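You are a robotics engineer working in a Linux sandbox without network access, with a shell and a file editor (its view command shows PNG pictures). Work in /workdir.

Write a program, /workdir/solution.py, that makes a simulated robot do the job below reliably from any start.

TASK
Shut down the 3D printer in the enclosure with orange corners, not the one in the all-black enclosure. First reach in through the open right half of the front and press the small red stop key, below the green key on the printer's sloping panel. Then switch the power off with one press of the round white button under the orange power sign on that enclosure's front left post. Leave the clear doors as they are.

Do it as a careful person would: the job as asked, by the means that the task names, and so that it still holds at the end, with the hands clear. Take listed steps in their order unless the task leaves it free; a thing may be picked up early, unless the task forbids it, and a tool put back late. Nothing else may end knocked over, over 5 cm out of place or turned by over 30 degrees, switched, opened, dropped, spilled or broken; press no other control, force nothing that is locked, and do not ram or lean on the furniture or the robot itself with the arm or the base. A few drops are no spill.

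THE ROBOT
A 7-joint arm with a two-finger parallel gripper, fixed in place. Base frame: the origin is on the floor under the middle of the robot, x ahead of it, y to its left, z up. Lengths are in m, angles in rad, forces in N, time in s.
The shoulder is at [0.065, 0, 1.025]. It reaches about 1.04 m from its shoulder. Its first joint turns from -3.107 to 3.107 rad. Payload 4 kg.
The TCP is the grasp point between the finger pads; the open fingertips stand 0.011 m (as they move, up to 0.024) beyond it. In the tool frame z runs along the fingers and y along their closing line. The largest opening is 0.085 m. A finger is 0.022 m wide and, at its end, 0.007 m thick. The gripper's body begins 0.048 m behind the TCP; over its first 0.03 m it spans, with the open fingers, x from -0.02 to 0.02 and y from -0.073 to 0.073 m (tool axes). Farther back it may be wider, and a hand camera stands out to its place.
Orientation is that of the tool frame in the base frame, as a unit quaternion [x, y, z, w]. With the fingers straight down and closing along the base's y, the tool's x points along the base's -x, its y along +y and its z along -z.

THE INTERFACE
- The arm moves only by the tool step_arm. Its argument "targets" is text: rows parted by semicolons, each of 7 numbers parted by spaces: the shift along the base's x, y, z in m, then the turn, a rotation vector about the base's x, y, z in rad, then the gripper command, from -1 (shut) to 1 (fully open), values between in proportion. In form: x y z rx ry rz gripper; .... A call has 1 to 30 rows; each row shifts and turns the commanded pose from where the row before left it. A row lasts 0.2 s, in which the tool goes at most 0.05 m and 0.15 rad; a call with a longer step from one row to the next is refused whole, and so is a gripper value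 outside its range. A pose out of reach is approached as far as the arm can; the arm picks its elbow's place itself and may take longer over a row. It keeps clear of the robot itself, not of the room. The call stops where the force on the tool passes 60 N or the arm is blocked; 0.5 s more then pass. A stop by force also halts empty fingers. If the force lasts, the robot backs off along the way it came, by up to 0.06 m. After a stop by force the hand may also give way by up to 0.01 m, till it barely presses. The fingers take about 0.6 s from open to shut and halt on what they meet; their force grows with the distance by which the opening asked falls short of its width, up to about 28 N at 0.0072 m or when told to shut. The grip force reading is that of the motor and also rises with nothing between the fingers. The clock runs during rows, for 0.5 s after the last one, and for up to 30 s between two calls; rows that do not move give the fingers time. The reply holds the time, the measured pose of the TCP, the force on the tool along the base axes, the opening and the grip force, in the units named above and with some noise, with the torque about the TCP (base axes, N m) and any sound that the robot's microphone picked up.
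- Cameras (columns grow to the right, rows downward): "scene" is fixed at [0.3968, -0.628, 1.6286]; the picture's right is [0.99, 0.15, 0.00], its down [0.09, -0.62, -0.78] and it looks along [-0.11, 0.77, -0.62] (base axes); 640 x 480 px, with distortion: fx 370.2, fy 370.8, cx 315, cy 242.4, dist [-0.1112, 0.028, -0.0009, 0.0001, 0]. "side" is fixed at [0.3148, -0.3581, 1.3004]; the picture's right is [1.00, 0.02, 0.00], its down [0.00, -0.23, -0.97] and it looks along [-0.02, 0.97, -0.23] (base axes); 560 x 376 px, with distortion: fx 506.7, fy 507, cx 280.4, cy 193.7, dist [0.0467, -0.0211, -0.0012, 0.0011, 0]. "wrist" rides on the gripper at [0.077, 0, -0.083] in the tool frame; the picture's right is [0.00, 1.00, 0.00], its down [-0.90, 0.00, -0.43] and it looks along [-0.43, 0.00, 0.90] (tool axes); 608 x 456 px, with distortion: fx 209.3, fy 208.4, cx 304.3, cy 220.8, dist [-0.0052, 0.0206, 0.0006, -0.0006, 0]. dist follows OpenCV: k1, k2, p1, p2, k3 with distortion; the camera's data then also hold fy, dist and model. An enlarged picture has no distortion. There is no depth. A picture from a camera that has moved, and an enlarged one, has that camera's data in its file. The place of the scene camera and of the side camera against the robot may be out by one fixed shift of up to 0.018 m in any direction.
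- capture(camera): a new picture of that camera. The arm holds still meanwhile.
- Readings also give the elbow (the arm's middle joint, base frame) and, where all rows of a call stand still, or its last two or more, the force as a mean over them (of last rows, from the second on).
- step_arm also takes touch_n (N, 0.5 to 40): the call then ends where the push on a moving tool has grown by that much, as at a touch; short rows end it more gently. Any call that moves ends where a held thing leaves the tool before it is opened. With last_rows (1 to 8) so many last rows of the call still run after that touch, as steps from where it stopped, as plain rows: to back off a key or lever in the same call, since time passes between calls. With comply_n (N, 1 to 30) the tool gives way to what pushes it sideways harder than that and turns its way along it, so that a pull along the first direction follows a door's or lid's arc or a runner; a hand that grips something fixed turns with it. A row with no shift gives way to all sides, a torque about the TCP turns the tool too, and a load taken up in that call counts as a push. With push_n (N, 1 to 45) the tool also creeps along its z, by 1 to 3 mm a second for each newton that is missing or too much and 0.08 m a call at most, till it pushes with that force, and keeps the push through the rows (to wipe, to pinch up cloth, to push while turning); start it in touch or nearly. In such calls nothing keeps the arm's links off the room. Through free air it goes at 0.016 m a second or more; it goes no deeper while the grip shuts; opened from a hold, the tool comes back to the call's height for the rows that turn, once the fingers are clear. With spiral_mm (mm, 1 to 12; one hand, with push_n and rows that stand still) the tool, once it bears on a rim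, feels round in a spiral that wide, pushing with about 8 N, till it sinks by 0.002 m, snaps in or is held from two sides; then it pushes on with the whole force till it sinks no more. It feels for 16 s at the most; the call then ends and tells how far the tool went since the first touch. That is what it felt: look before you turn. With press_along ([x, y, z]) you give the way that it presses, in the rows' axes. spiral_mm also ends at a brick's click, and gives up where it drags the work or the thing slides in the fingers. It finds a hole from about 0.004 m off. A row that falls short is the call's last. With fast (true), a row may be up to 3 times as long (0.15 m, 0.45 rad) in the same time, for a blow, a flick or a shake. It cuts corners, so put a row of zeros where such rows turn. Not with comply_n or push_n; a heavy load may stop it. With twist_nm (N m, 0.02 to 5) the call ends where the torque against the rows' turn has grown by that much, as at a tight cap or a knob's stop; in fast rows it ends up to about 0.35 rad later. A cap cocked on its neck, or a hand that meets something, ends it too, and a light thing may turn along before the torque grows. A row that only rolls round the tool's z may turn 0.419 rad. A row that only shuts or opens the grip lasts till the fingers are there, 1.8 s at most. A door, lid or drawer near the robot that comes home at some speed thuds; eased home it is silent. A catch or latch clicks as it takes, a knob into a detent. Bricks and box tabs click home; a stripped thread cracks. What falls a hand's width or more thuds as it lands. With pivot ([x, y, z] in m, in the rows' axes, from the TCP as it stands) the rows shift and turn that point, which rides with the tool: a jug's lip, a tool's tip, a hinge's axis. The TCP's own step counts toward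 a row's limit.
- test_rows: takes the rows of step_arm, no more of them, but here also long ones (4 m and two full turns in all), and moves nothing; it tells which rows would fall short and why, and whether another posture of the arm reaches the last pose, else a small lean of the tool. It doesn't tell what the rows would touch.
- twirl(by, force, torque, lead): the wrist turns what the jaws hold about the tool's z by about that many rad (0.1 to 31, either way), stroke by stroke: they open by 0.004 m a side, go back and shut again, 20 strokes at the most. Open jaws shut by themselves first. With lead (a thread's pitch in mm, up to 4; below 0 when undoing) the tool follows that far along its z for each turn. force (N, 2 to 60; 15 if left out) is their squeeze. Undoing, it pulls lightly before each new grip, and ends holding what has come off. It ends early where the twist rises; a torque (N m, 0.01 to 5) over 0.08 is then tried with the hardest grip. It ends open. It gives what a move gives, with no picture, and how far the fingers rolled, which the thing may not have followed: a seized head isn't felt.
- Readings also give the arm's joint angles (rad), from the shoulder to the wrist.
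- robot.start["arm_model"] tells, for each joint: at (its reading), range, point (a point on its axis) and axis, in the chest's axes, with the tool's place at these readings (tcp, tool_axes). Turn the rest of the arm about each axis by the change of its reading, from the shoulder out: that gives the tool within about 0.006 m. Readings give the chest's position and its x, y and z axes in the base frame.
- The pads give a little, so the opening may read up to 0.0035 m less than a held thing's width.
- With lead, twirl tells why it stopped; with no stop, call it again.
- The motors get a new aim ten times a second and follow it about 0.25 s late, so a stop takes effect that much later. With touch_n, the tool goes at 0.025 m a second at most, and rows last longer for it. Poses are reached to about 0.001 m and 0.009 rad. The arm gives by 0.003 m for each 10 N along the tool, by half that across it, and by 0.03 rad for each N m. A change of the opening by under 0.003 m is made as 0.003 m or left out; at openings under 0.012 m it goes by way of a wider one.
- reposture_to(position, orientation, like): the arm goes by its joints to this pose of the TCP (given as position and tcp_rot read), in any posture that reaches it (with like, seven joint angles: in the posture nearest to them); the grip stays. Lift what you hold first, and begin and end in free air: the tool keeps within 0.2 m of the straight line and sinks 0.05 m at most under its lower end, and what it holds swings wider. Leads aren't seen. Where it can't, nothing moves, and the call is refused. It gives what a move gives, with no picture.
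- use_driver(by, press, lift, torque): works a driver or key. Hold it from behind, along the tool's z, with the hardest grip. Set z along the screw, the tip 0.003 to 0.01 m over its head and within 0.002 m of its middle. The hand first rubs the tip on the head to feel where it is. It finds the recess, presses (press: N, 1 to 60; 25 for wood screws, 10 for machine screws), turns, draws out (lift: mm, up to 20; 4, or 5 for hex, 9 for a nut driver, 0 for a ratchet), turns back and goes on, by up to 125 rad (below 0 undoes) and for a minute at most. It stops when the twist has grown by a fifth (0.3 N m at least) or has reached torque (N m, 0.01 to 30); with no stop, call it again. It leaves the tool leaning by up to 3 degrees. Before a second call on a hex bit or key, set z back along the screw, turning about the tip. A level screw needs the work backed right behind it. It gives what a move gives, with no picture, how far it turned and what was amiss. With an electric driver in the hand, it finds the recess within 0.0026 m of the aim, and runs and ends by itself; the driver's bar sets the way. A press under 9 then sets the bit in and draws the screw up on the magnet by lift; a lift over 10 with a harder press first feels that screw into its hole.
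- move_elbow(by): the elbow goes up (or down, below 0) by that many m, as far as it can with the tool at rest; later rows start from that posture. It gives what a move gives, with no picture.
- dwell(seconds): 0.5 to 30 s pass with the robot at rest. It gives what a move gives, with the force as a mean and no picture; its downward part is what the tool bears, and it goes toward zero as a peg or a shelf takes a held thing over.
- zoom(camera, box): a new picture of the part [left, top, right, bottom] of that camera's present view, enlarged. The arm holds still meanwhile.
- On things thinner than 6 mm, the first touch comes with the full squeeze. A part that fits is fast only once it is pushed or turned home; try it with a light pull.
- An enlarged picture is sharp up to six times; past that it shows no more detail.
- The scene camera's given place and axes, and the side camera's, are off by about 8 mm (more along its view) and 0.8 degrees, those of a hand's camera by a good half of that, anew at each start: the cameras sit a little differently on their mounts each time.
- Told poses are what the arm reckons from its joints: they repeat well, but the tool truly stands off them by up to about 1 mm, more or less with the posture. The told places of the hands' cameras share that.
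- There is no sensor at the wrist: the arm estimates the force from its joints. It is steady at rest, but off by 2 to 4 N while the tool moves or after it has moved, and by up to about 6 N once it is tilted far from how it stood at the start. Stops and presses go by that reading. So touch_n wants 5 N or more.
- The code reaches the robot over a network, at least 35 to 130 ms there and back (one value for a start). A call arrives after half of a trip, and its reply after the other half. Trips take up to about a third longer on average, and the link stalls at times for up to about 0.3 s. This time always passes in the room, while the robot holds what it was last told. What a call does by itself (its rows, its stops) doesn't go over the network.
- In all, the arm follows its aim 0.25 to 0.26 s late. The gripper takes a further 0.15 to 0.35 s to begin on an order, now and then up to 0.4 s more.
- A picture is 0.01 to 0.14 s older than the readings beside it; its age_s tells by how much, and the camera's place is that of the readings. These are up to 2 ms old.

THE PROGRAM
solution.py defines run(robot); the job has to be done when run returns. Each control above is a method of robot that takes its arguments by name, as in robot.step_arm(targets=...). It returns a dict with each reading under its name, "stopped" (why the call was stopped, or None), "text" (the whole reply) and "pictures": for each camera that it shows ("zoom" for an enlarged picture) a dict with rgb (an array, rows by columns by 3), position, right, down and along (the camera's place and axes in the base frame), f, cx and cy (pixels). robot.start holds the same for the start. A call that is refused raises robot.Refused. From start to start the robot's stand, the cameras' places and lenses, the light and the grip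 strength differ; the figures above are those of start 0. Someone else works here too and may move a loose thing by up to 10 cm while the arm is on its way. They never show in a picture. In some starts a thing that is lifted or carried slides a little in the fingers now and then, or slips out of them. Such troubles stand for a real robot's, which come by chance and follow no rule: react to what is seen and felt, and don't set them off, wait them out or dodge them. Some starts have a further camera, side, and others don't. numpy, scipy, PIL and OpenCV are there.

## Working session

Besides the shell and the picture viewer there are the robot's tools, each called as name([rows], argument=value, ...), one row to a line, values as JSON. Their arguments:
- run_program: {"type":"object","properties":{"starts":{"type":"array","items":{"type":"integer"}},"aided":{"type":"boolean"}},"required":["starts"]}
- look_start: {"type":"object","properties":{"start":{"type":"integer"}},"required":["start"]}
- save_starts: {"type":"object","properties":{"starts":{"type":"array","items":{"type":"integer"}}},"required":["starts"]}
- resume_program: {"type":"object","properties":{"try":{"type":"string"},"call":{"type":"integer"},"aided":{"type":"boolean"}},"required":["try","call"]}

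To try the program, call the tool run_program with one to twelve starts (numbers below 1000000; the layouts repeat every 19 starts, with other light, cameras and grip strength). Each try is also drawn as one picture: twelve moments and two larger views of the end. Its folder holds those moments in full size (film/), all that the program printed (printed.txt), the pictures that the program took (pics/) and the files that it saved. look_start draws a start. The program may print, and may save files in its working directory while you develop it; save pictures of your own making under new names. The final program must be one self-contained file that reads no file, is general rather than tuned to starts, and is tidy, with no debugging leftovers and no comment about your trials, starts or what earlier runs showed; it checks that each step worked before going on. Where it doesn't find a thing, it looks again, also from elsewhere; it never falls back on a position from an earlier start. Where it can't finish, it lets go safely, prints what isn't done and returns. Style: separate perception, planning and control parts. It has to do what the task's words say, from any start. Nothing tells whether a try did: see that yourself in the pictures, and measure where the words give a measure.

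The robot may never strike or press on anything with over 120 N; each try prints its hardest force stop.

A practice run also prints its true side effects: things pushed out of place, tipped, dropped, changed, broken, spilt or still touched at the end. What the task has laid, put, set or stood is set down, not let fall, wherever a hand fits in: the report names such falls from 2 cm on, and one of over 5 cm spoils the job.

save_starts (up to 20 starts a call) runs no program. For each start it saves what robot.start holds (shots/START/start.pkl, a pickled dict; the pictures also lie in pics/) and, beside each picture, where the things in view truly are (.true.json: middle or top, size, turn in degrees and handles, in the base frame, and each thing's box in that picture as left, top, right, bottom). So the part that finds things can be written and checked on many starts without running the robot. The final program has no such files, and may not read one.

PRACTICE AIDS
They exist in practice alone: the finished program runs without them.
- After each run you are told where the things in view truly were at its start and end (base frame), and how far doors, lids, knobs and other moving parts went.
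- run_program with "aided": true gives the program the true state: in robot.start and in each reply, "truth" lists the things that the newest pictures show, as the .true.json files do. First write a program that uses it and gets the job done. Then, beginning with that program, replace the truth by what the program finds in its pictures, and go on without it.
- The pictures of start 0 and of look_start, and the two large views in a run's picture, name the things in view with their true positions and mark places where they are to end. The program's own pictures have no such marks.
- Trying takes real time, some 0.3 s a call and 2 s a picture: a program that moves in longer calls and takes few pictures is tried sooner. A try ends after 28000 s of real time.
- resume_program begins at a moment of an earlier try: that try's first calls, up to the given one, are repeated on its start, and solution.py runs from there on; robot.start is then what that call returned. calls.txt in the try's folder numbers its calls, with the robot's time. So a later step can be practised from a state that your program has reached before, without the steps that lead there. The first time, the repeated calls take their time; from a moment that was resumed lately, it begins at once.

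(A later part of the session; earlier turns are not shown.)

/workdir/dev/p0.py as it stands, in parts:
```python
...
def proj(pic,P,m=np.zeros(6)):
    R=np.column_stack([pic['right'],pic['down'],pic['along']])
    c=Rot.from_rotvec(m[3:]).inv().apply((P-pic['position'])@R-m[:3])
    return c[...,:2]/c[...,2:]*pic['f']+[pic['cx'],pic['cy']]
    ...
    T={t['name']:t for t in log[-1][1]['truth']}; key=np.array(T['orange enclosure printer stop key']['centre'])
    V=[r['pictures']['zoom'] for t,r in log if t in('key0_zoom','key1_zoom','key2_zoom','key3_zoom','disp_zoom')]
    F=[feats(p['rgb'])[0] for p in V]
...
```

View /tmp/a.png

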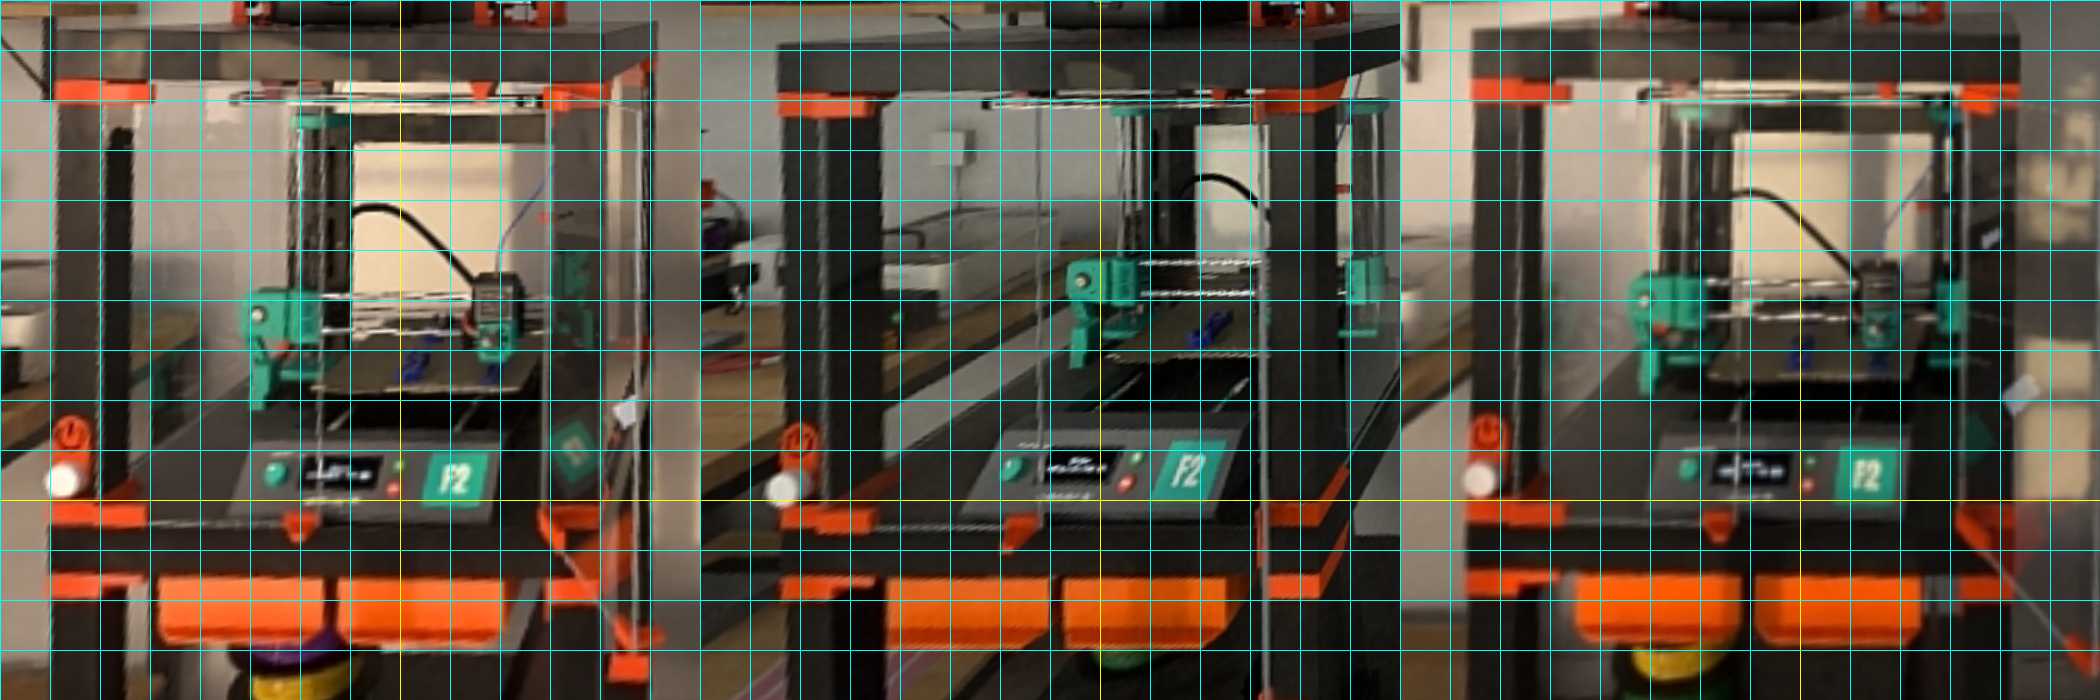

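```bash
cd /workdir; cat > solution.py <<'EOF'
"""Shut down the 3D printer in the enclosure with orange corners.

The program looks for printer panels in the cameras' pictures and keeps the one that has orange
corner brackets around it. It measures that panel with the hand camera from several sides, which
also shows how the camera sits on its mount. With the shut fingertips it presses the stop key and
then the power button, listens for each click, and looks whether the display has gone dark.

Lengths are in m, angles in rad, forces in N.
"""
from collections import namedtuple

import cv2
import numpy as np
from scipy.optimize import least_squares
from scipy.spatial.transform import Rotation

UP = np.array([0.0, 0.0, 1.0])

# The printer's panel, from the stop key's face: to the right, up the slope, into the panel.
PANEL_MARKS = np.array([
    [0.0, 0.0, 0.0],              # red stop key
    [0.0, 0.0217, 0.0],           # green key
    [0.0284, -0.0148, 0.0026],    # the teal label's corners, anticlockwise from the lower left
    [0.0879, -0.0148, 0.0026],
    [0.0879, 0.0366, 0.0026],
    [0.0284, 0.0366, 0.0026]])
PANEL_DIP = np.radians(43)        # of the keys' travel, below the level
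DISPLAY_PATCH = ((-0.062, -0.029), (0.009, 0.028))    # the text to the right of the shut door

# The enclosure's front, from the stop key: to the right, inward, upward.
LEFT_POST, RIGHT_POST = -0.313, 0.187
FRONT = -0.022
BRACKET_HEIGHTS = (-0.085, -0.018, 0.400)
BUTTON_DIAMETER = 0.032

# The shut fingers, from the TCP.
TIP_LENGTH = 0.024
TIP_HALF_THICKNESS = 0.007


class NotDone(Exception):
    """A step of the job could not be carried out."""


def unit(vector):
    return vector / np.linalg.norm(vector, axis=-1, keepdims=True)


# ------------------------------------------------------------------------------------------------
# Perception
# ------------------------------------------------------------------------------------------------

# Hue from, hue to (degrees), least saturation, least value.
RED = (340, 24, 0.35, 0.15)
GREEN = (80, 152, 0.30, 0.12)
TEAL = (145, 195, 0.30, 0.12)
ORANGE = (355, 24, 0.60, 0.15)

NO_MOUNT_ERROR = np.zeros(6)
Sighting = namedtuple("Sighting", "view pixels")


class View:
    """A picture and its camera. A mount error is a shift and a turn in the camera's own axes."""

    def __init__(self, picture):
        self.rgb = picture["rgb"]
        self.size = np.array(self.rgb.shape[1::-1])
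        self.position = np.array(picture["position"], float)
        self.axes = Rotation.from_matrix(
            np.column_stack([picture["right"], picture["down"], picture["along"]]))
        self.focal = np.array([picture["f"], picture.get("fy", picture["f"])], float)
        self.centre = np.array([picture["cx"], picture["cy"]], float)
        self.dist = np.array(picture.get("dist", np.zeros(5)), float)

    def pose(self, mount):
        return (self.position + self.axes.apply(mount[:3]),
                self.axes * Rotation.from_rotvec(mount[3:]))

    def project(self, points, mount=NO_MOUNT_ERROR):
        position, axes = self.pose(mount)
        local = (points - position) @ axes.as_matrix()
        depth = np.maximum(local[..., 2], 1e-3)
        x, y = local[..., 0] / depth, local[..., 1] / depth
        k1, k2, p1, p2, k3 = self.dist
        r2 = np.minimum(x * x + y * y, 4.0)
        gain = 1 + r2 * (k1 + r2 * (k2 + r2 * k3))
        bent = np.stack([x * gain + 2 * p1 * x * y + p2 * (r2 + 2 * x * x),
                         y * gain + 2 * p2 * x * y + p1 * (r2 + 2 * y * y)], axis=-1)
        return bent * self.focal + self.centre

    def rays(self, pixels, mount=NO_MOUNT_ERROR):
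        """The camera's place and the directions of these pixels, in the base frame."""
        position, axes = self.pose(mount)
        bent = (np.reshape(pixels, (-1, 1, 2)) - self.centre) / self.focal
        flat = cv2.undistortPoints(bent, np.eye(3), self.dist).reshape(-1, 2)
        return position, axes.apply(unit(np.column_stack([flat, np.ones(len(flat))])))

    def shows(self, points, mount=NO_MOUNT_ERROR):
        pixels = self.project(points, mount)
        return bool(np.all((pixels > 0) & (pixels < self.size - 1)))

    def sample(self, image, points, mount=NO_MOUNT_ERROR):
        """The image's values at a grid of points in the room; zero outside the picture."""
        pixels = np.clip(self.project(points, mount), -9, self.size + 9).astype(np.float32)
        return cv2.remap(image.astype(np.float32), pixels, None, cv2.INTER_LINEAR)

    def mask(self, colour):
        first, last, saturation, value = colour
        smooth = cv2.GaussianBlur(self.rgb.astype(np.float32) / 255, (0, 0), 0.8)
        h, s, v = cv2.split(cv2.cvtColor(smooth, cv2.COLOR_RGB2HSV))
        in_hue = (h - first) % 360 <= (last - first) % 360
        return (in_hue & (s > saturation) & (v > value)).astype(np.uint8)


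class Panel:
    """Where a printer's panel is: the stop key's face, and the way that the keys travel."""

    def __init__(self, key, yaw, dip=PANEL_DIP):
        self.key, self.yaw, self.dip = key, yaw, dip
        self.inward = np.array([np.cos(yaw), np.sin(yaw), 0.0])
        self.right = np.cross(self.inward, UP)
        self.travel = self.inward * np.cos(dip) - UP * np.sin(dip)
        self.uphill = np.cross(self.right, self.travel)

    def on_slope(self, offsets):
        return self.key + np.asarray(offsets) @ np.array([self.right, self.uphill, self.travel])

    def on_front(self, offsets):
        return self.key + np.asarray(offsets) @ np.array([self.right, self.inward, UP])


def outlines(mask, least_area):
    found = cv2.findContours(mask, cv2.RETR_EXTERNAL, cv2.CHAIN_APPROX_NONE)[0]
    return sorted((c for c in found if cv2.contourArea(c) >= least_area),
                  key=cv2.contourArea, reverse=True)


def find_discs(mask, least_area):
    """Middle and longest diameter of each blob that is a filled ellipse."""
    discs = []
    for outline in outlines(mask, least_area):
        middle, diameters, _ = cv2.fitEllipse(outline)
        ellipse_area = np.pi * diameters[0] * diameters[1] / 4
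        if (min(diameters) > 0.35 * max(diameters)
                and abs(cv2.contourArea(outline) - ellipse_area) < 0.12 * ellipse_area):
            discs.append((np.array(middle), max(diameters)))
    return discs


def fit_quadrangle(outline):
    """The corners where the four straight sides of an outline meet, or None."""
    hull = cv2.convexHull(outline)
    rough = cv2.approxPolyDP(hull, 0.04 * cv2.arcLength(hull, True), True)[:, 0].astype(float)
    if len(rough) != 4 or cv2.contourArea(outline) < 0.85 * cv2.contourArea(hull):
        return None
    points, sides = outline[:, 0].astype(np.float32), []
    for a, b in zip(rough, np.roll(rough, -1, axis=0)):
        length, way = np.linalg.norm(b - a), unit(b - a)
        along, across = (points - a) @ way, (points - a) @ [-way[1], way[0]]
        on_side = (abs(along / length - 0.5) < 0.38) & (abs(across) < 2 + 0.06 * length)
        if on_side.sum() < 5:
            return None
        dx, dy, x, y = cv2.fitLine(points[on_side], cv2.DIST_HUBER, 0, 0.01, 0.01).ravel()
        sides.append(np.cross([x, y, 1], [x + dx, y + dy, 1]))
    corners = np.cross(np.roll(sides, 1, axis=0), sides)
    return corners[:, :2] / corners[:, 2:]


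def intersect(origins, directions):
    """The point nearest to all these lines, and its largest distance from one of them."""
    across = np.eye(3) - directions[:, :, None] * directions[:, None, :]
    point = np.linalg.lstsq(across.sum(0), np.einsum("nij,nj->i", across, origins), rcond=None)[0]
    return point, np.linalg.norm(np.cross(point - origins, directions), axis=1).max()


def rough_panel(sighting):
    """A panel's pose from one picture: the label's level edges give its yaw."""
    position, rays = sighting.view.rays(sighting.pixels)
    level = np.cross(np.cross(rays[2], rays[3]) + np.cross(rays[5], rays[4]), UP)
    right = level * np.sign(level @ (rays[3] - rays[2]))
    yaw = np.arctan2(right[0], -right[1])
    key, miss = intersect(position - Panel(np.zeros(3), yaw).on_slope(PANEL_MARKS), rays)
    return Panel(key, yaw), miss if (key - position) @ rays[0] > 0 else np.inf


def fit_panel(sightings):
    """The panel, the camera's mount error and the marks' misfit, from one camera's sightings."""
    guess, _ = rough_panel(sightings[-1])
    usual = np.array([PANEL_DIP, 1.0, *NO_MOUNT_ERROR])
    spread = np.array([0.03, 0.01] + [0.005] * 3 + [0.008] * 3)
    mark_noise = 0.0003

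    def residuals(x):
        marks = Panel(x[:3], x[3], x[4]).on_slope(PANEL_MARKS * x[5])
        misses = [(view.project(marks, x[6:]) - pixels) / view.focal
                  * np.linalg.norm(guess.key - view.position) for view, pixels in sightings]
        return np.concatenate([(x[4:] - usual) / spread, np.ravel(misses) / mark_noise])

    fit = least_squares(residuals, [*guess.key, guess.yaw, *usual], x_scale="jac")
    misfit = mark_noise * np.sqrt(np.mean(fit.fun[len(usual):] ** 2))
    return Panel(fit.x[:3], fit.x[3], fit.x[4]), fit.x[6:], misfit


def find_panels(view):
    """Sightings of a teal label that has a green key over a red one at its left."""
    reds, greens = find_discs(view.mask(RED), 15), find_discs(view.mask(GREEN), 15)
    pairs = [(red, green) for red, red_size in reds for green, green_size in greens
             if 0.6 < red_size / green_size < 1.6 and np.linalg.norm(red - green) < 2.5 * red_size]
    sightings = []
    for outline in outlines(view.mask(TEAL), 200):
        corners = fit_quadrangle(outline)
        if corners is None or np.any((corners < 2) | (corners > view.size - 3)):
            continue
        middle = corners.mean(axis=0)
        for red, green in pairs:
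            basis = np.array([middle - (red + green) / 2, green - red])
            x, y = ((corners - middle) @ np.linalg.pinv(basis)).T
            sighting = Sighting(view, np.vstack([red, green, corners[np.argsort(np.arctan2(y, x))]]))
            if rough_panel(sighting)[1] < 0.004 and fit_panel([sighting])[2] < 0.001:
                sightings.append(sighting)
    return sightings


def zoom_box(view, middle, width):
    """A box in the picture's own shape, as near to that middle as the picture's edges allow."""
    half = view.size / view.size[0] * np.clip(width, view.size[0] / 6, view.size[0]) / 2
    middle = np.clip(middle, half, view.size - half)
    return [int(v) for v in (*(middle - half), *(middle + half))]


def box_around(view, panel):
    """A box that holds the keys, the label and the display where they are expected."""
    pixels = view.project(panel.on_slope([[x, y, 0] for x in (-0.07, 0.11) for y in (-0.04, 0.06)]))
    width = np.max(np.ptp(pixels, axis=0) * view.size[0] / view.size)
    return zoom_box(view, (pixels.min(axis=0) + pixels.max(axis=0)) / 2, width)


def label_boxes(view):
    """Boxes that between them hold each teal blob and the room for two keys beside it."""
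    boxes = []
    for outline in outlines(view.mask(TEAL), 20):
        middle, radius = cv2.minEnclosingCircle(outline)
        low, high = np.array(middle) - 2 * radius, np.array(middle) + 2 * radius
        if not any(np.all(box[:2] <= low) and np.all(box[2:] >= high) for box in boxes):
            boxes.append(zoom_box(view, middle, max(view.size[0] / 4, 7 * radius)))
    return boxes


def grid(xs, ys, step):
    return np.meshgrid(np.arange(*xs, step), np.arange(*ys, step))


def has_orange_corners(view, panel):
    """Whether most of the corner brackets that this picture would show are orange."""
    orange, step = view.mask(ORANGE), 0.004
    in_view = found = 0
    for post in (LEFT_POST, RIGHT_POST):
        for height in BRACKET_HEIGHTS:
            x, z = grid((post - 0.035, post + 0.035), (height - 0.022, height + 0.022), step)
            points = panel.on_front(np.stack([x, np.full_like(x, FRONT), z], axis=-1))
            is_orange = view.sample(orange, points).sum() * step ** 2 > 0.0003
            found += is_orange
            in_view += is_orange or view.shows(points)
    return found >= 3 and found > in_view / 2


def find_button(view, panel, mount):
    """The pixel of a white disc on the left post that has an orange sign over it, or None."""
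    whiteness = cv2.GaussianBlur(view.rgb, (0, 0), 0.8).min(axis=2)
    orange = view.mask(ORANGE)
    for level in range(70, 230, 20):
        white = cv2.morphologyEx((whiteness > level).astype(np.uint8), cv2.MORPH_OPEN,
                                 cv2.getStructuringElement(cv2.MORPH_ELLIPSE, (7, 7)))
        for middle, diameter in find_discs(white, 100):
            position, (ray,) = view.rays(middle, mount)
            if ray @ panel.inward < 0.3:
                continue
            reach = (panel.on_front([0, FRONT, 0]) - position) @ panel.inward / (ray @ panel.inward)
            point = position + reach * ray
            size = diameter / view.focal[0] * reach * (ray @ view.axes.apply([0, 0, 1]))
            x, z = grid((-0.012, 0.012), (0.028, 0.052), 0.003)
            sign = point + x[..., None] * panel.right + z[..., None] * UP
            if (abs((point - panel.key) @ panel.right - LEFT_POST) < 0.08
                    and 0.75 < size / BUTTON_DIAMETER < 1.6
                    and view.sample(orange, sign, mount).mean() > 0.3):
                return middle
    return None


def locate_button(sightings, mount):
    """The power button's middle, or None unless sightings from far enough apart agree on it."""
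    if len(sightings) < 2:
        return None
    origins, rays = zip(*(view.rays(pixel, mount) for view, pixel in sightings))
    rays = np.vstack(rays)
    point, miss = intersect(np.array(origins), rays)
    return point if miss < 0.003 and (rays @ rays.T).min() < np.cos(0.25) else None


def text_share(sighting):
    """The share of the display that is covered by thin bright strokes."""
    panel, step = fit_panel([sighting])[0], 0.0003
    x, y = grid(*DISPLAY_PATCH, step)
    points = panel.on_slope(np.stack([x, y, np.full_like(x, PANEL_MARKS[-1, 2])], axis=-1))
    patch = sighting.view.sample(sighting.view.rgb.mean(axis=2), points)
    strokes = cv2.morphologyEx(patch, cv2.MORPH_TOPHAT, np.ones((13, 13), np.uint8))
    return float(np.mean(strokes > 50))


# ------------------------------------------------------------------------------------------------
# Planning
# ------------------------------------------------------------------------------------------------

Pose = namedtuple("Pose", "position rotation")
CAMERA_LEFT, CAMERA_OVER, CAMERA_RIGHT = -np.pi / 2, 0.0, np.pi / 2
DOWN = np.pi / 2


def hand(yaw, dip, roll):
    """Fingers toward that yaw, dipping below the level, with the camera rolled from the top."""
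    ahead = np.array([np.cos(yaw), np.sin(yaw), 0.0])
    z = ahead * np.cos(dip) - UP * np.sin(dip)
    x = ahead * np.sin(dip) + UP * np.cos(dip)
    upright = Rotation.from_matrix(np.column_stack([x, np.cross(z, x), z]))
    return upright * Rotation.from_rotvec([0, 0, roll])


def straight(start, goal, step=0.03, turn=0.11):
    """The poses after each of equal rows from start to goal."""
    shift = goal.position - start.position
    spin = (goal.rotation * start.rotation.inv()).as_rotvec()
    count = int(max(np.linalg.norm(shift) / step, np.linalg.norm(spin) / turn)) + 1
    return [Pose(start.position + t * shift, Rotation.from_rotvec(t * spin) * start.rotation)
            for t in np.linspace(0, 1, count + 1)[1:]]


def swing(start, goal):
    """Like straight, but round the robot's upright axis, so as to stay off the robot itself."""
    a, b = (complex(*pose.position[:2]) for pose in (start, goal))
    poses = straight(start, goal, step=0.02)
    places = a * (b / a) ** np.linspace(0, 1, len(poses) + 1)[1:]
    return [Pose(np.array([place.real, place.imag, pose.position[2]]), pose.rotation)
            for place, pose in zip(places, poses)]


def shifted(pose, shift):
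    return Pose(pose.position + shift, pose.rotation)


def lookouts(start):
    """Poses to search from, no farther out than the hand stood at the start."""
    radius, bearing = np.hypot(*start.position[:2]), np.arctan2(*start.position[1::-1])
    for yaw in bearing + np.radians([0, -30, 30, -60, 60, -90, 90]):
        place = np.array([radius * np.cos(yaw), radius * np.sin(yaw), start.position[2]])
        yield (Pose(place, hand(yaw, DOWN, CAMERA_LEFT)),
               Pose(place, hand(yaw, np.radians(55), CAMERA_OVER)))


def ready_pose(panel, dip=DOWN):
    """Well in front of the enclosure, clear of both doors."""
    return Pose(panel.on_front([-0.06, -0.26, 0.20]), hand(panel.yaw, dip, CAMERA_LEFT))


def key_pose(panel, gap, roll):
    """Square to the panel, with the fingertips that far from the stop key."""
    return Pose(panel.key - (gap + TIP_LENGTH) * panel.travel, hand(panel.yaw, panel.dip, roll))


def between_pose(panel):
    """Halfway from the stop key to the power button, in front of the shut door."""
    return Pose(panel.on_front([-0.12, -0.16, 0.14]), hand(panel.yaw, panel.dip, CAMERA_OVER))


def post_lookouts(panel):
    """Poses that show the foot of the left post from different sides."""
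    for right, inward, up, dip in ((0.08, -0.15, 0.14, 0.75), (0.05, -0.12, 0.03, 0.55),
                                   (0.10, -0.13, 0.07, 0.65), (0.04, -0.14, 0.16, 0.85)):
        yield Pose(panel.on_front([LEFT_POST + right, inward, up]), hand(panel.yaw, dip, CAMERA_LEFT))


def button_pose(panel, button, gap, dip):
    """With the fingertips' upper edge, which leads, that far before the power button."""
    rotation = hand(panel.yaw, dip, CAMERA_LEFT)
    edge = rotation.apply([0, TIP_HALF_THICKNESS, TIP_LENGTH])
    return Pose(button - gap * panel.inward - edge, rotation)


# ------------------------------------------------------------------------------------------------
# Control
# ------------------------------------------------------------------------------------------------

MAX_ROWS = 30
ARM_GIVE = 0.0003                 # m for each N
PRESS_GAP = 0.012                 # a press begins this far before the control
PRESS_FORCES = (12, 24, 40)


class Arm:
    """Moves the hand with the fingers shut. Every move begins and ends in free air."""

    def __init__(self, robot):
        self.robot = robot
        self.reading = robot.start
        self.trail = []

    @property
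    def pose(self):
        return Pose(np.array(self.reading["position"]), Rotation.from_quat(self.reading["tcp_rot"]))

    def capture(self, camera):
        return View(self.robot.capture(camera=camera)["pictures"][camera])

    def zoom(self, camera, box):
        return View(self.robot.zoom(camera=camera, box=box)["pictures"]["zoom"])

    def rows(self, poses):
        steps = [(*(b.position - a.position), *(b.rotation * a.rotation.inv()).as_rotvec())
                 for a, b in zip([self.pose, *poses], poses)]
        return "; ".join(" ".join(f"{v:.5f}" for v in step) + " -1" for step in steps)

    def reaches(self, *poses):
        return "would fall short" not in self.robot.test_rows(targets=self.rows(poses))

    def is_at(self, goal):
        return (np.linalg.norm(self.pose.position - goal.position) < 0.003
                and (self.pose.rotation * goal.rotation.inv()).magnitude() < 0.03)

    def try_move(self, goal, path=straight, **guard):
        """Whether the hand got there. It stays where it is if the way is out of reach."""
        for _ in range(3):
            poses = path(self.pose, goal)
            poses = (poses + poses[-1:])[:MAX_ROWS]
            if not self.reaches(*poses):
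                return False
            self.reading = self.robot.step_arm(targets=self.rows(poses), **guard)
            if self.reading["stopped"]:
                raise NotDone(f"the hand was stopped on its way: {self.reading['stopped']}")
            if self.is_at(goal):
                return True
        return False

    def move(self, goal, path=straight, **guard):
        if not self.try_move(goal, path, **guard):
            raise NotDone(f"the hand can't get to {np.round(goal.position, 3)}")

    def square_up(self):
        """With the hand hanging down, bring the arm into one upright plane, off its joints' ends."""
        joints = self.reading["joint angles"]
        if max(abs(joints[2]), abs(joints[4])) < 0.3:
            return
        x, y, _ = self.pose.position - self.robot.start["arm_model"]["point"][0]
        like = [float(np.arctan2(y, x)), 0.0, 0.0, joints[3], 0.0, joints[5], joints[6]]
        try:
            self.reading = self.robot.reposture_to(
                position=self.reading["position"], orientation=self.reading["tcp_rot"], like=like)
        except self.robot.Refused:
            print("The arm keeps its posture.")

    def press(self, way, force):
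        """One slow push that ends at that force and backs off at once. Whether it clicked."""
        start, back_rows = self.pose, 2
        stroke = PRESS_GAP + 0.010 + force * ARM_GIVE
        depths = [*np.linspace(0, stroke, MAX_ROWS - back_rows + 1)[1:], stroke - 0.01, stroke - 0.02]
        self.reading = self.robot.step_arm(
            targets=self.rows([shifted(start, depth * way) for depth in depths]),
            touch_n=force, last_rows=back_rows)
        return "click" in str(self.reading.get("heard"))


# ------------------------------------------------------------------------------------------------
# The job
# ------------------------------------------------------------------------------------------------

class Shutdown:
    def __init__(self, robot):
        self.arm = Arm(robot)
        self.cameras = [name for name in ("scene", "side") if name in robot.start["pictures"]]
        self.panel = None
        self.mount = NO_MOUNT_ERROR
        self.lit_share = None
        self.to_do = ["press the stop key", "switch the power off"]

    def search(self, cameras):
        """The panel of the printer in the enclosure with orange corners, or None."""
        for camera in cameras:
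            view = self.arm.capture(camera)
            for box in label_boxes(view)[:10]:
                for sighting in find_panels(self.arm.zoom(camera, box)):
                    panel = fit_panel([sighting])[0]
                    if has_orange_corners(view, panel):
                        return panel
        return None

    def find_printer(self):
        self.panel = self.search(self.cameras)
        for hanging, looking in lookouts(self.arm.pose):
            if self.panel is not None:
                break
            if self.arm.try_move(hanging, swing):
                self.arm.square_up()
                self.arm.try_move(looking)
                self.panel = self.search(["wrist", *self.cameras])
                self.arm.move(hanging)
        if self.panel is None:
            raise NotDone("no printer was seen in an enclosure with orange corners")
        self.arm.move(ready_pose(self.panel), swing)
        self.arm.square_up()

    def sight_panel(self):
        """The hand camera's sighting of the chosen panel, or None."""
        view = self.arm.capture("wrist")
        for box in [box_around(view, self.panel), *label_boxes(view)[:4]]:
            for sighting in find_panels(self.arm.zoom("wrist", box)):
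                if np.linalg.norm(rough_panel(sighting)[0].key - self.panel.key) < 0.15:
                    return sighting
        return None

    def measure_panel(self, extra_gap):
        """Look while rolling about the line of the press, which cancels the camera's offset."""
        sightings = []
        for plan in (lambda: ready_pose(self.panel, dip=np.radians(70)),
                     lambda: key_pose(self.panel, 0.17 + extra_gap, CAMERA_LEFT),
                     lambda: key_pose(self.panel, 0.17 + extra_gap, CAMERA_OVER),
                     lambda: key_pose(self.panel, 0.17 + extra_gap, CAMERA_RIGHT),
                     lambda: key_pose(self.panel, 0.10 + extra_gap, CAMERA_RIGHT)):
            if not self.arm.try_move(plan()):
                continue
            sighting = self.sight_panel()
            if sighting is not None:
                sightings.append(sighting)
                self.panel, self.mount, misfit = fit_panel(sightings)
                print("DBG panel", np.round(self.panel.key, 4), np.degrees([self.panel.yaw, self.panel.dip]).round(2), (1000 * self.mount).round(1), round(misfit * 1000, 2), text_share(sighting), self.arm.reading["joint angles"])
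        return len(sightings) >= 4 and misfit < 0.0008

    def press_stop_key(self):
        if not any(self.measure_panel(extra_gap) for extra_gap in (0.0, 0.02)):
            raise NotDone("the stop key could not be measured well enough")
        for force in PRESS_FORCES:
            self.arm.move(key_pose(self.panel, PRESS_GAP, CAMERA_RIGHT), touch_n=10)
            print("DBG pre", self.arm.reading["position"], self.arm.reading["joint angles"])
            clicked = self.arm.press(self.panel.travel, force)
            print("DBG key", self.arm.reading["text"])
            if clicked:
                self.arm.move(key_pose(self.panel, 0.17, CAMERA_RIGHT))
                return
        raise NotDone("the stop key did not click")

    def display_is_lit(self):
        for gap in (0.17, 0.19, 0.15):
            self.arm.move(key_pose(self.panel, gap, CAMERA_OVER))
            sighting = self.sight_panel()
            if sighting is not None:
                print("DBG text", text_share(sighting))
                return text_share(sighting) > 0.03
        raise NotDone("the display could not be seen")

    def measure_button(self):
        sightings = []
        for pose in post_lookouts(self.panel):
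            if not self.arm.try_move(pose):
                print("DBG lookout out of reach")
                continue
            view = self.arm.capture("wrist")
            pixel = find_button(view, self.panel, self.mount)
            print("DBG pixel", pixel, self.arm.reading["joint angles"])
            if pixel is not None:
                sightings.append(Sighting(view, pixel))
            button = locate_button(sightings, self.mount)
            if button is not None:
                print("DBG button", button.round(4))
                return button
        raise NotDone("the power button was not found")

    def switch_off(self):
        if not self.display_is_lit():
            raise NotDone("the display is dark already, so the power button was left alone")
        for force in PRESS_FORCES:
            self.arm.move(between_pose(self.panel))
            button = self.measure_button() - 0.004 * self.panel.inward
            dip = 0.5
            self.arm.move(button_pose(self.panel, button, 0.045, dip))
            self.arm.move(button_pose(self.panel, button, PRESS_GAP, dip), touch_n=10)
            print("DBG pre", self.arm.reading["position"], self.arm.reading["joint angles"])
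            clicked = self.arm.press(self.panel.inward, force)
            print("DBG but", self.arm.reading["text"])
            self.arm.move(button_pose(self.panel, button, 0.045, dip))
            self.arm.move(next(post_lookouts(self.panel)))
            self.arm.move(between_pose(self.panel))
            if not self.display_is_lit():
                return
            if clicked:
                raise NotDone("the power button clicked, but the display is still lit")
        raise NotDone("the power button did not click")

    def carry_out(self):
        self.find_printer()
        self.press_stop_key()
        self.to_do.pop(0)
        self.switch_off()
        self.to_do.pop(0)
        self.arm.move(ready_pose(self.panel, dip=np.radians(70)))


def run(robot):
    job = Shutdown(robot)
    try:
        job.carry_out()
    except (NotDone, robot.Refused) as trouble:
        print(f"Stopped: {trouble}. Not done: {', '.join(job.to_do)}.")
    else:
        print("The stop key was pressed and the power is off.")
EOF
python3 - <<'EOF'
import pickle,json,numpy as np,time
import solution as S
for run in ('004_start5','004_start10'):
    log=pickle.load(open(f'runs/{run}/log.pkl','rb'))
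    for t,r in log:
        if t.endswith('zoom') and not t.startswith('but'):
            t0=time.time(); ss=S.find_panels(S.View(r['pictures']['zoom']))
            print(run,t,[(S.fit_panel([s])[0].key.round(3),np.degrees(S.fit_panel([s])[0].yaw).round(1),round(S.fit_panel([s])[2]*1000,2),round(S.rough_panel(s)[1]*1000,2),round(S.text_share(s),3)) for s in ss],round(time.time()-t0,2))
for s in range(19):
    d=pickle.load(open(f'shots/{s}/start.pkl','rb')); T={t['name']:t for t in json.load(open(f'shots/{s}/pics/000_scene.true.json'))['things']}
    P=S.Panel(np.array(T['orange enclosure printer stop key']['centre']),np.pi/4)
    print(s,[(c,p.get('model'),len(S.label_boxes(S.View(p))),S.has_orange_corners(S.View(p),P)) for c,p in d['pictures'].items()])
print(S.hand(0,0,S.CAMERA_LEFT).as_matrix().round(2))
EOF
```

```text
004_start5 scene_zoom [] 0.04
004_start5 side_zoom [(array([0.496, 0.357, 0.967]), np.float64(44.7), np.float64(0.05), np.float64(0.22), 0.227)] 0.06
004_start5 key0_zoom [(array([0.5  , 0.375, 0.962]), np.float64(44.7), np.float64(0.1), np.float64(0.28), 0.231)] 0.06
004_start5 key1_zoom [(array([0.5  , 0.375, 0.96 ]), np.float64(44.6), np.float64(0.12), np.float64(0.26), 0.207)] 0.05
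004_start5 key2_zoom [(array([0.499, 0.376, 0.96 ]), np.float64(44.3), np.float64(0.09), np.float64(0.16), 0.2)] 0.05
004_start5 key3_zoom [] 0.02
004_start5 disp_zoom [] 0.02
004_start10 scene_zoom [(array([0.569, 0.321, 0.975]), np.float64(45.2), np.float64(0.1), np.float64(0.41), 0.27)] 0.06
004_start10 side_zoom [(array([0.545, 0.313, 0.968]), np.float64(45.1), np.float64(0.2), np.float64(0.52), 0.249)] 0.04
004_start10 key0_zoom [(array([0.572, 0.31 , 0.961]), np.float64(45.1), np.float64(0.1), np.float64(0.27), 0.245)] 0.06
004_start10 key1_zoom [(array([0.575, 0.306, 0.959]), np.float64(44.8), np.float64(0.14), np.float64(0.27), 0.218)] 0.05
004_start10 key2_zoom [(array([0.571, 0.305, 0.956]), np.float64(44.6), np.float64(0.05), np.float64(0.13), 0.226)] 0.05
004_start10 key3_zoom [] 0.02
004_start10 disp_zoom [] 0.02
0 [('scene', 'radial', 5, np.True_), ('wrist', 'radial', 0, np.False_), ('side', 'radial', 5, np.True_)]
1 [('scene', 'radial', 5, np.True_), ('wrist', 'radial', 1, np.True_), ('side', 'radial', 10, np.True_)]
2 [('scene', 'radial', 5, np.True_), ('wrist', 'radial', 2, np.True_), ('side', 'radial', 8, np.True_)]
3 [('scene', 'radial', 9, np.True_), ('wrist', 'radial', 1, np.True_), ('side', 'radial', 4, np.False_)]
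4 [('scene', 'radial', 5, np.True_), ('wrist', 'radial', 3, np.True_), ('side', 'radial', 6, np.True_)]
5 [('scene', 'radial', 9, np.True_), ('wrist', 'radial', 4, np.True_), ('side', 'radial', 6, np.True_)]
6 [('scene', 'radial', 6, np.True_), ('wrist', 'radial', 1, np.True_), ('side', 'radial', 5, np.True_)]
7 [('scene', 'radial', 5, np.True_), ('wrist', 'radial', 2, np.True_), ('side', 'radial', 5, np.True_)]
8 [('scene', 'radial', 7, np.True_), ('wrist', 'radial', 3, np.True_), ('side', 'radial', 7, np.True_)]
9 [('scene', 'radial', 4, np.True_), ('wrist', 'radial', 2, np.True_), ('side', 'radial', 4, np.True_)]
10 [('scene', 'radial', 5, np.True_), ('wrist', 'radial', 4, np.True_), ('side', 'radial', 7, np.True_)]
11 [('scene', 'radial', 9, np.True_), ('wrist', 'radial', 2, np.True_), ('side', 'radial', 5, np.True_)]
12 [('scene', 'radial', 8, np.True_), ('wrist', 'radial', 3, np.True_), ('side', 'radial', 7, np.True_)]
13 [('scene', 'radial', 10, np.True_), ('wrist', 'radial', 2, np.True_), ('side', 'radial', 3, np.True_)]
14 [('scene', 'radial', 7, np.True_), ('wrist', 'radial', 3, np.True_), ('side', 'radial', 7, np.True_)]
15 [('scene', 'radial', 9, np.True_), ('wrist', 'radial', 2, np.True_), ('side', 'radial', 5, np.True_)]
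16 [('scene', 'radial', 12, np.True_), ('wrist', 'radial', 2, np.True_), ('side', 'radial', 7, np.True_)]
17 [('scene', 'radial', 8, np.True_), ('wrist', 'radial', 2, np.True_), ('side', 'radial', 5, np.True_)]
18 [('scene', 'radial', 7, np.True_), ('wrist', 'radial', 2, np.True_), ('side', 'radial', 6, np.True_)]
[[ 0.  0.  1.]
 [ 1. -0.  0.]
 [ 0.  1.  0.]]
```

```bash
cd /workdir; python3 - <<'EOF'
import pickle,json,numpy as np,cv2
import solution as S
log=pickle.load(open('runs/004_start5/log.pkl','rb'))
v=S.View(log[0][1]['pictures']['zoom'])
m=np.dstack([v.mask(S.RED),v.mask(S.GREEN),v.mask(S.TEAL)])*255
cv2.imwrite('/tmp/a.png',cv2.resize(np.hstack([v.rgb[190:300,280:420],m[190:300,280:420]]),None,fx=5,fy=5,interpolation=0)[...,::-1])
print(S.find_discs(v.mask(S.RED),15),S.find_discs(v.mask(S.GREEN),15))
EOF
```

```text
[(array([623.28924561, 445.28588867]), 40.92727279663086), (array([222.9868927 , 248.81385803]), 32.22930145263672)] []
```

View /tmp/a.png

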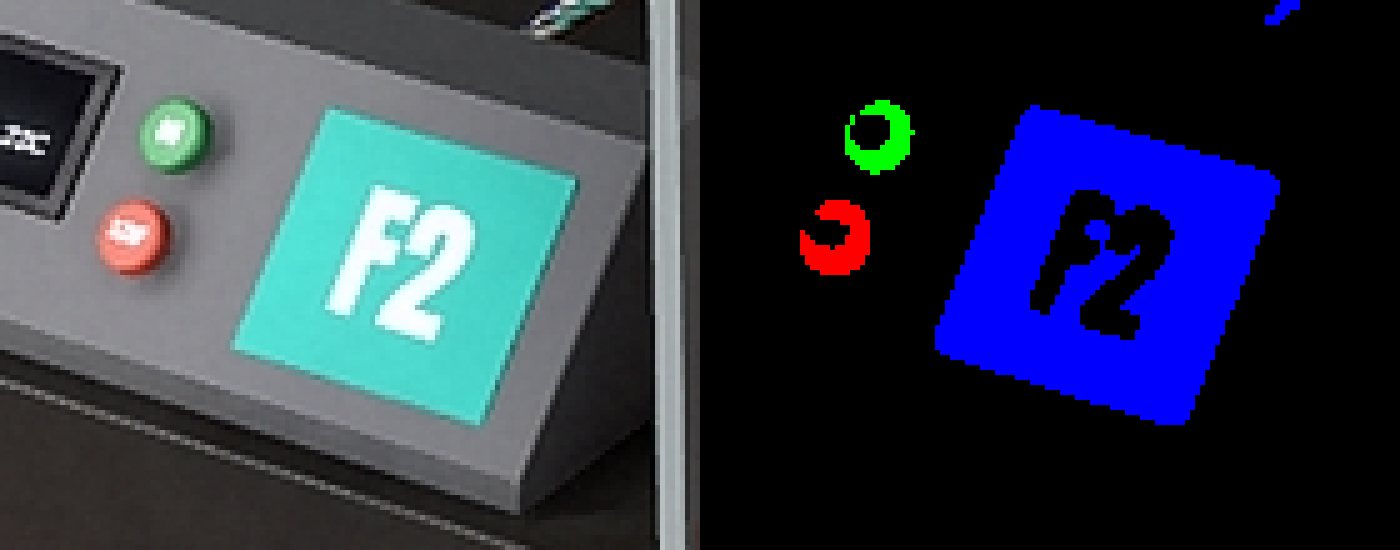

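```bash
cd /workdir; python3 - <<'EOF'
s=open('solution.py').read()
old=s[s.index('def find_discs'):s.index('def fit_quadrangle')]
new='''def find_discs(mask, least_area, least_fill):
    """Middle and longest diameter of each round blob. Lettering may leave gaps in it."""
    discs = []
    for outline in outlines(mask, least_area):
        hull = cv2.convexHull(outline)
        if len(hull) < 6 or cv2.contourArea(outline) < least_fill * cv2.contourArea(hull):
            continue
        m = cv2.moments(hull)
        scatter = np.array([[m["mu20"], m["mu11"]], [m["mu11"], m["mu02"]]]) / m["m00"]
        middle = np.array([m["m10"], m["m01"]]) / m["m00"]
        short, long = 4 * np.sqrt(np.abs(np.linalg.eigvalsh(scatter)))
        offsets = hull[:, 0] - middle
        rim = np.sqrt(np.sum(offsets @ np.linalg.pinv(scatter) * offsets, axis=1)) / 2
        if short > 0.35 * long and rim.max() < 1.1 + 2 / long:
            discs.append((middle, long))
    return discs


'''
s=s.replace(old,new)
s=s.replace("reds, greens = find_discs(view.mask(RED), 15), find_discs(view.mask(GREEN), 15)","reds, greens = (find_discs(view.mask(colour), 15, 0.3) for colour in (RED, GREEN))")
s=s.replace("find_discs(white, 100)","find_discs(white, 100, 0.9)")
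open('solution.py','w').write(s)
EOF
python3 - <<'EOF'
import pickle,json,numpy as np,cv2
import solution as S
log=pickle.load(open('runs/004_start5/log.pkl','rb'))
v=S.View(log[0][1]['pictures']['zoom'])
print([S.fit_panel([s])[0].key for s in S.find_panels(v)])
P=S.Panel(np.array([.571,.376,.959]),np.pi/4)
for r in pickle.load(open('runs/002_start0/log.pkl','rb')):
    if 'wrist' in r['pictures']: print(r['position'],S.find_button(S.View(r['pictures']['wrist']),P,np.zeros(6)))
EOF
```

```text
[array([0.48245545, 0.3668446 , 0.97428242])]Traceback (most recent call last):
  File "<stdin>", line 8, in <module>
KeyError: 'position'
```

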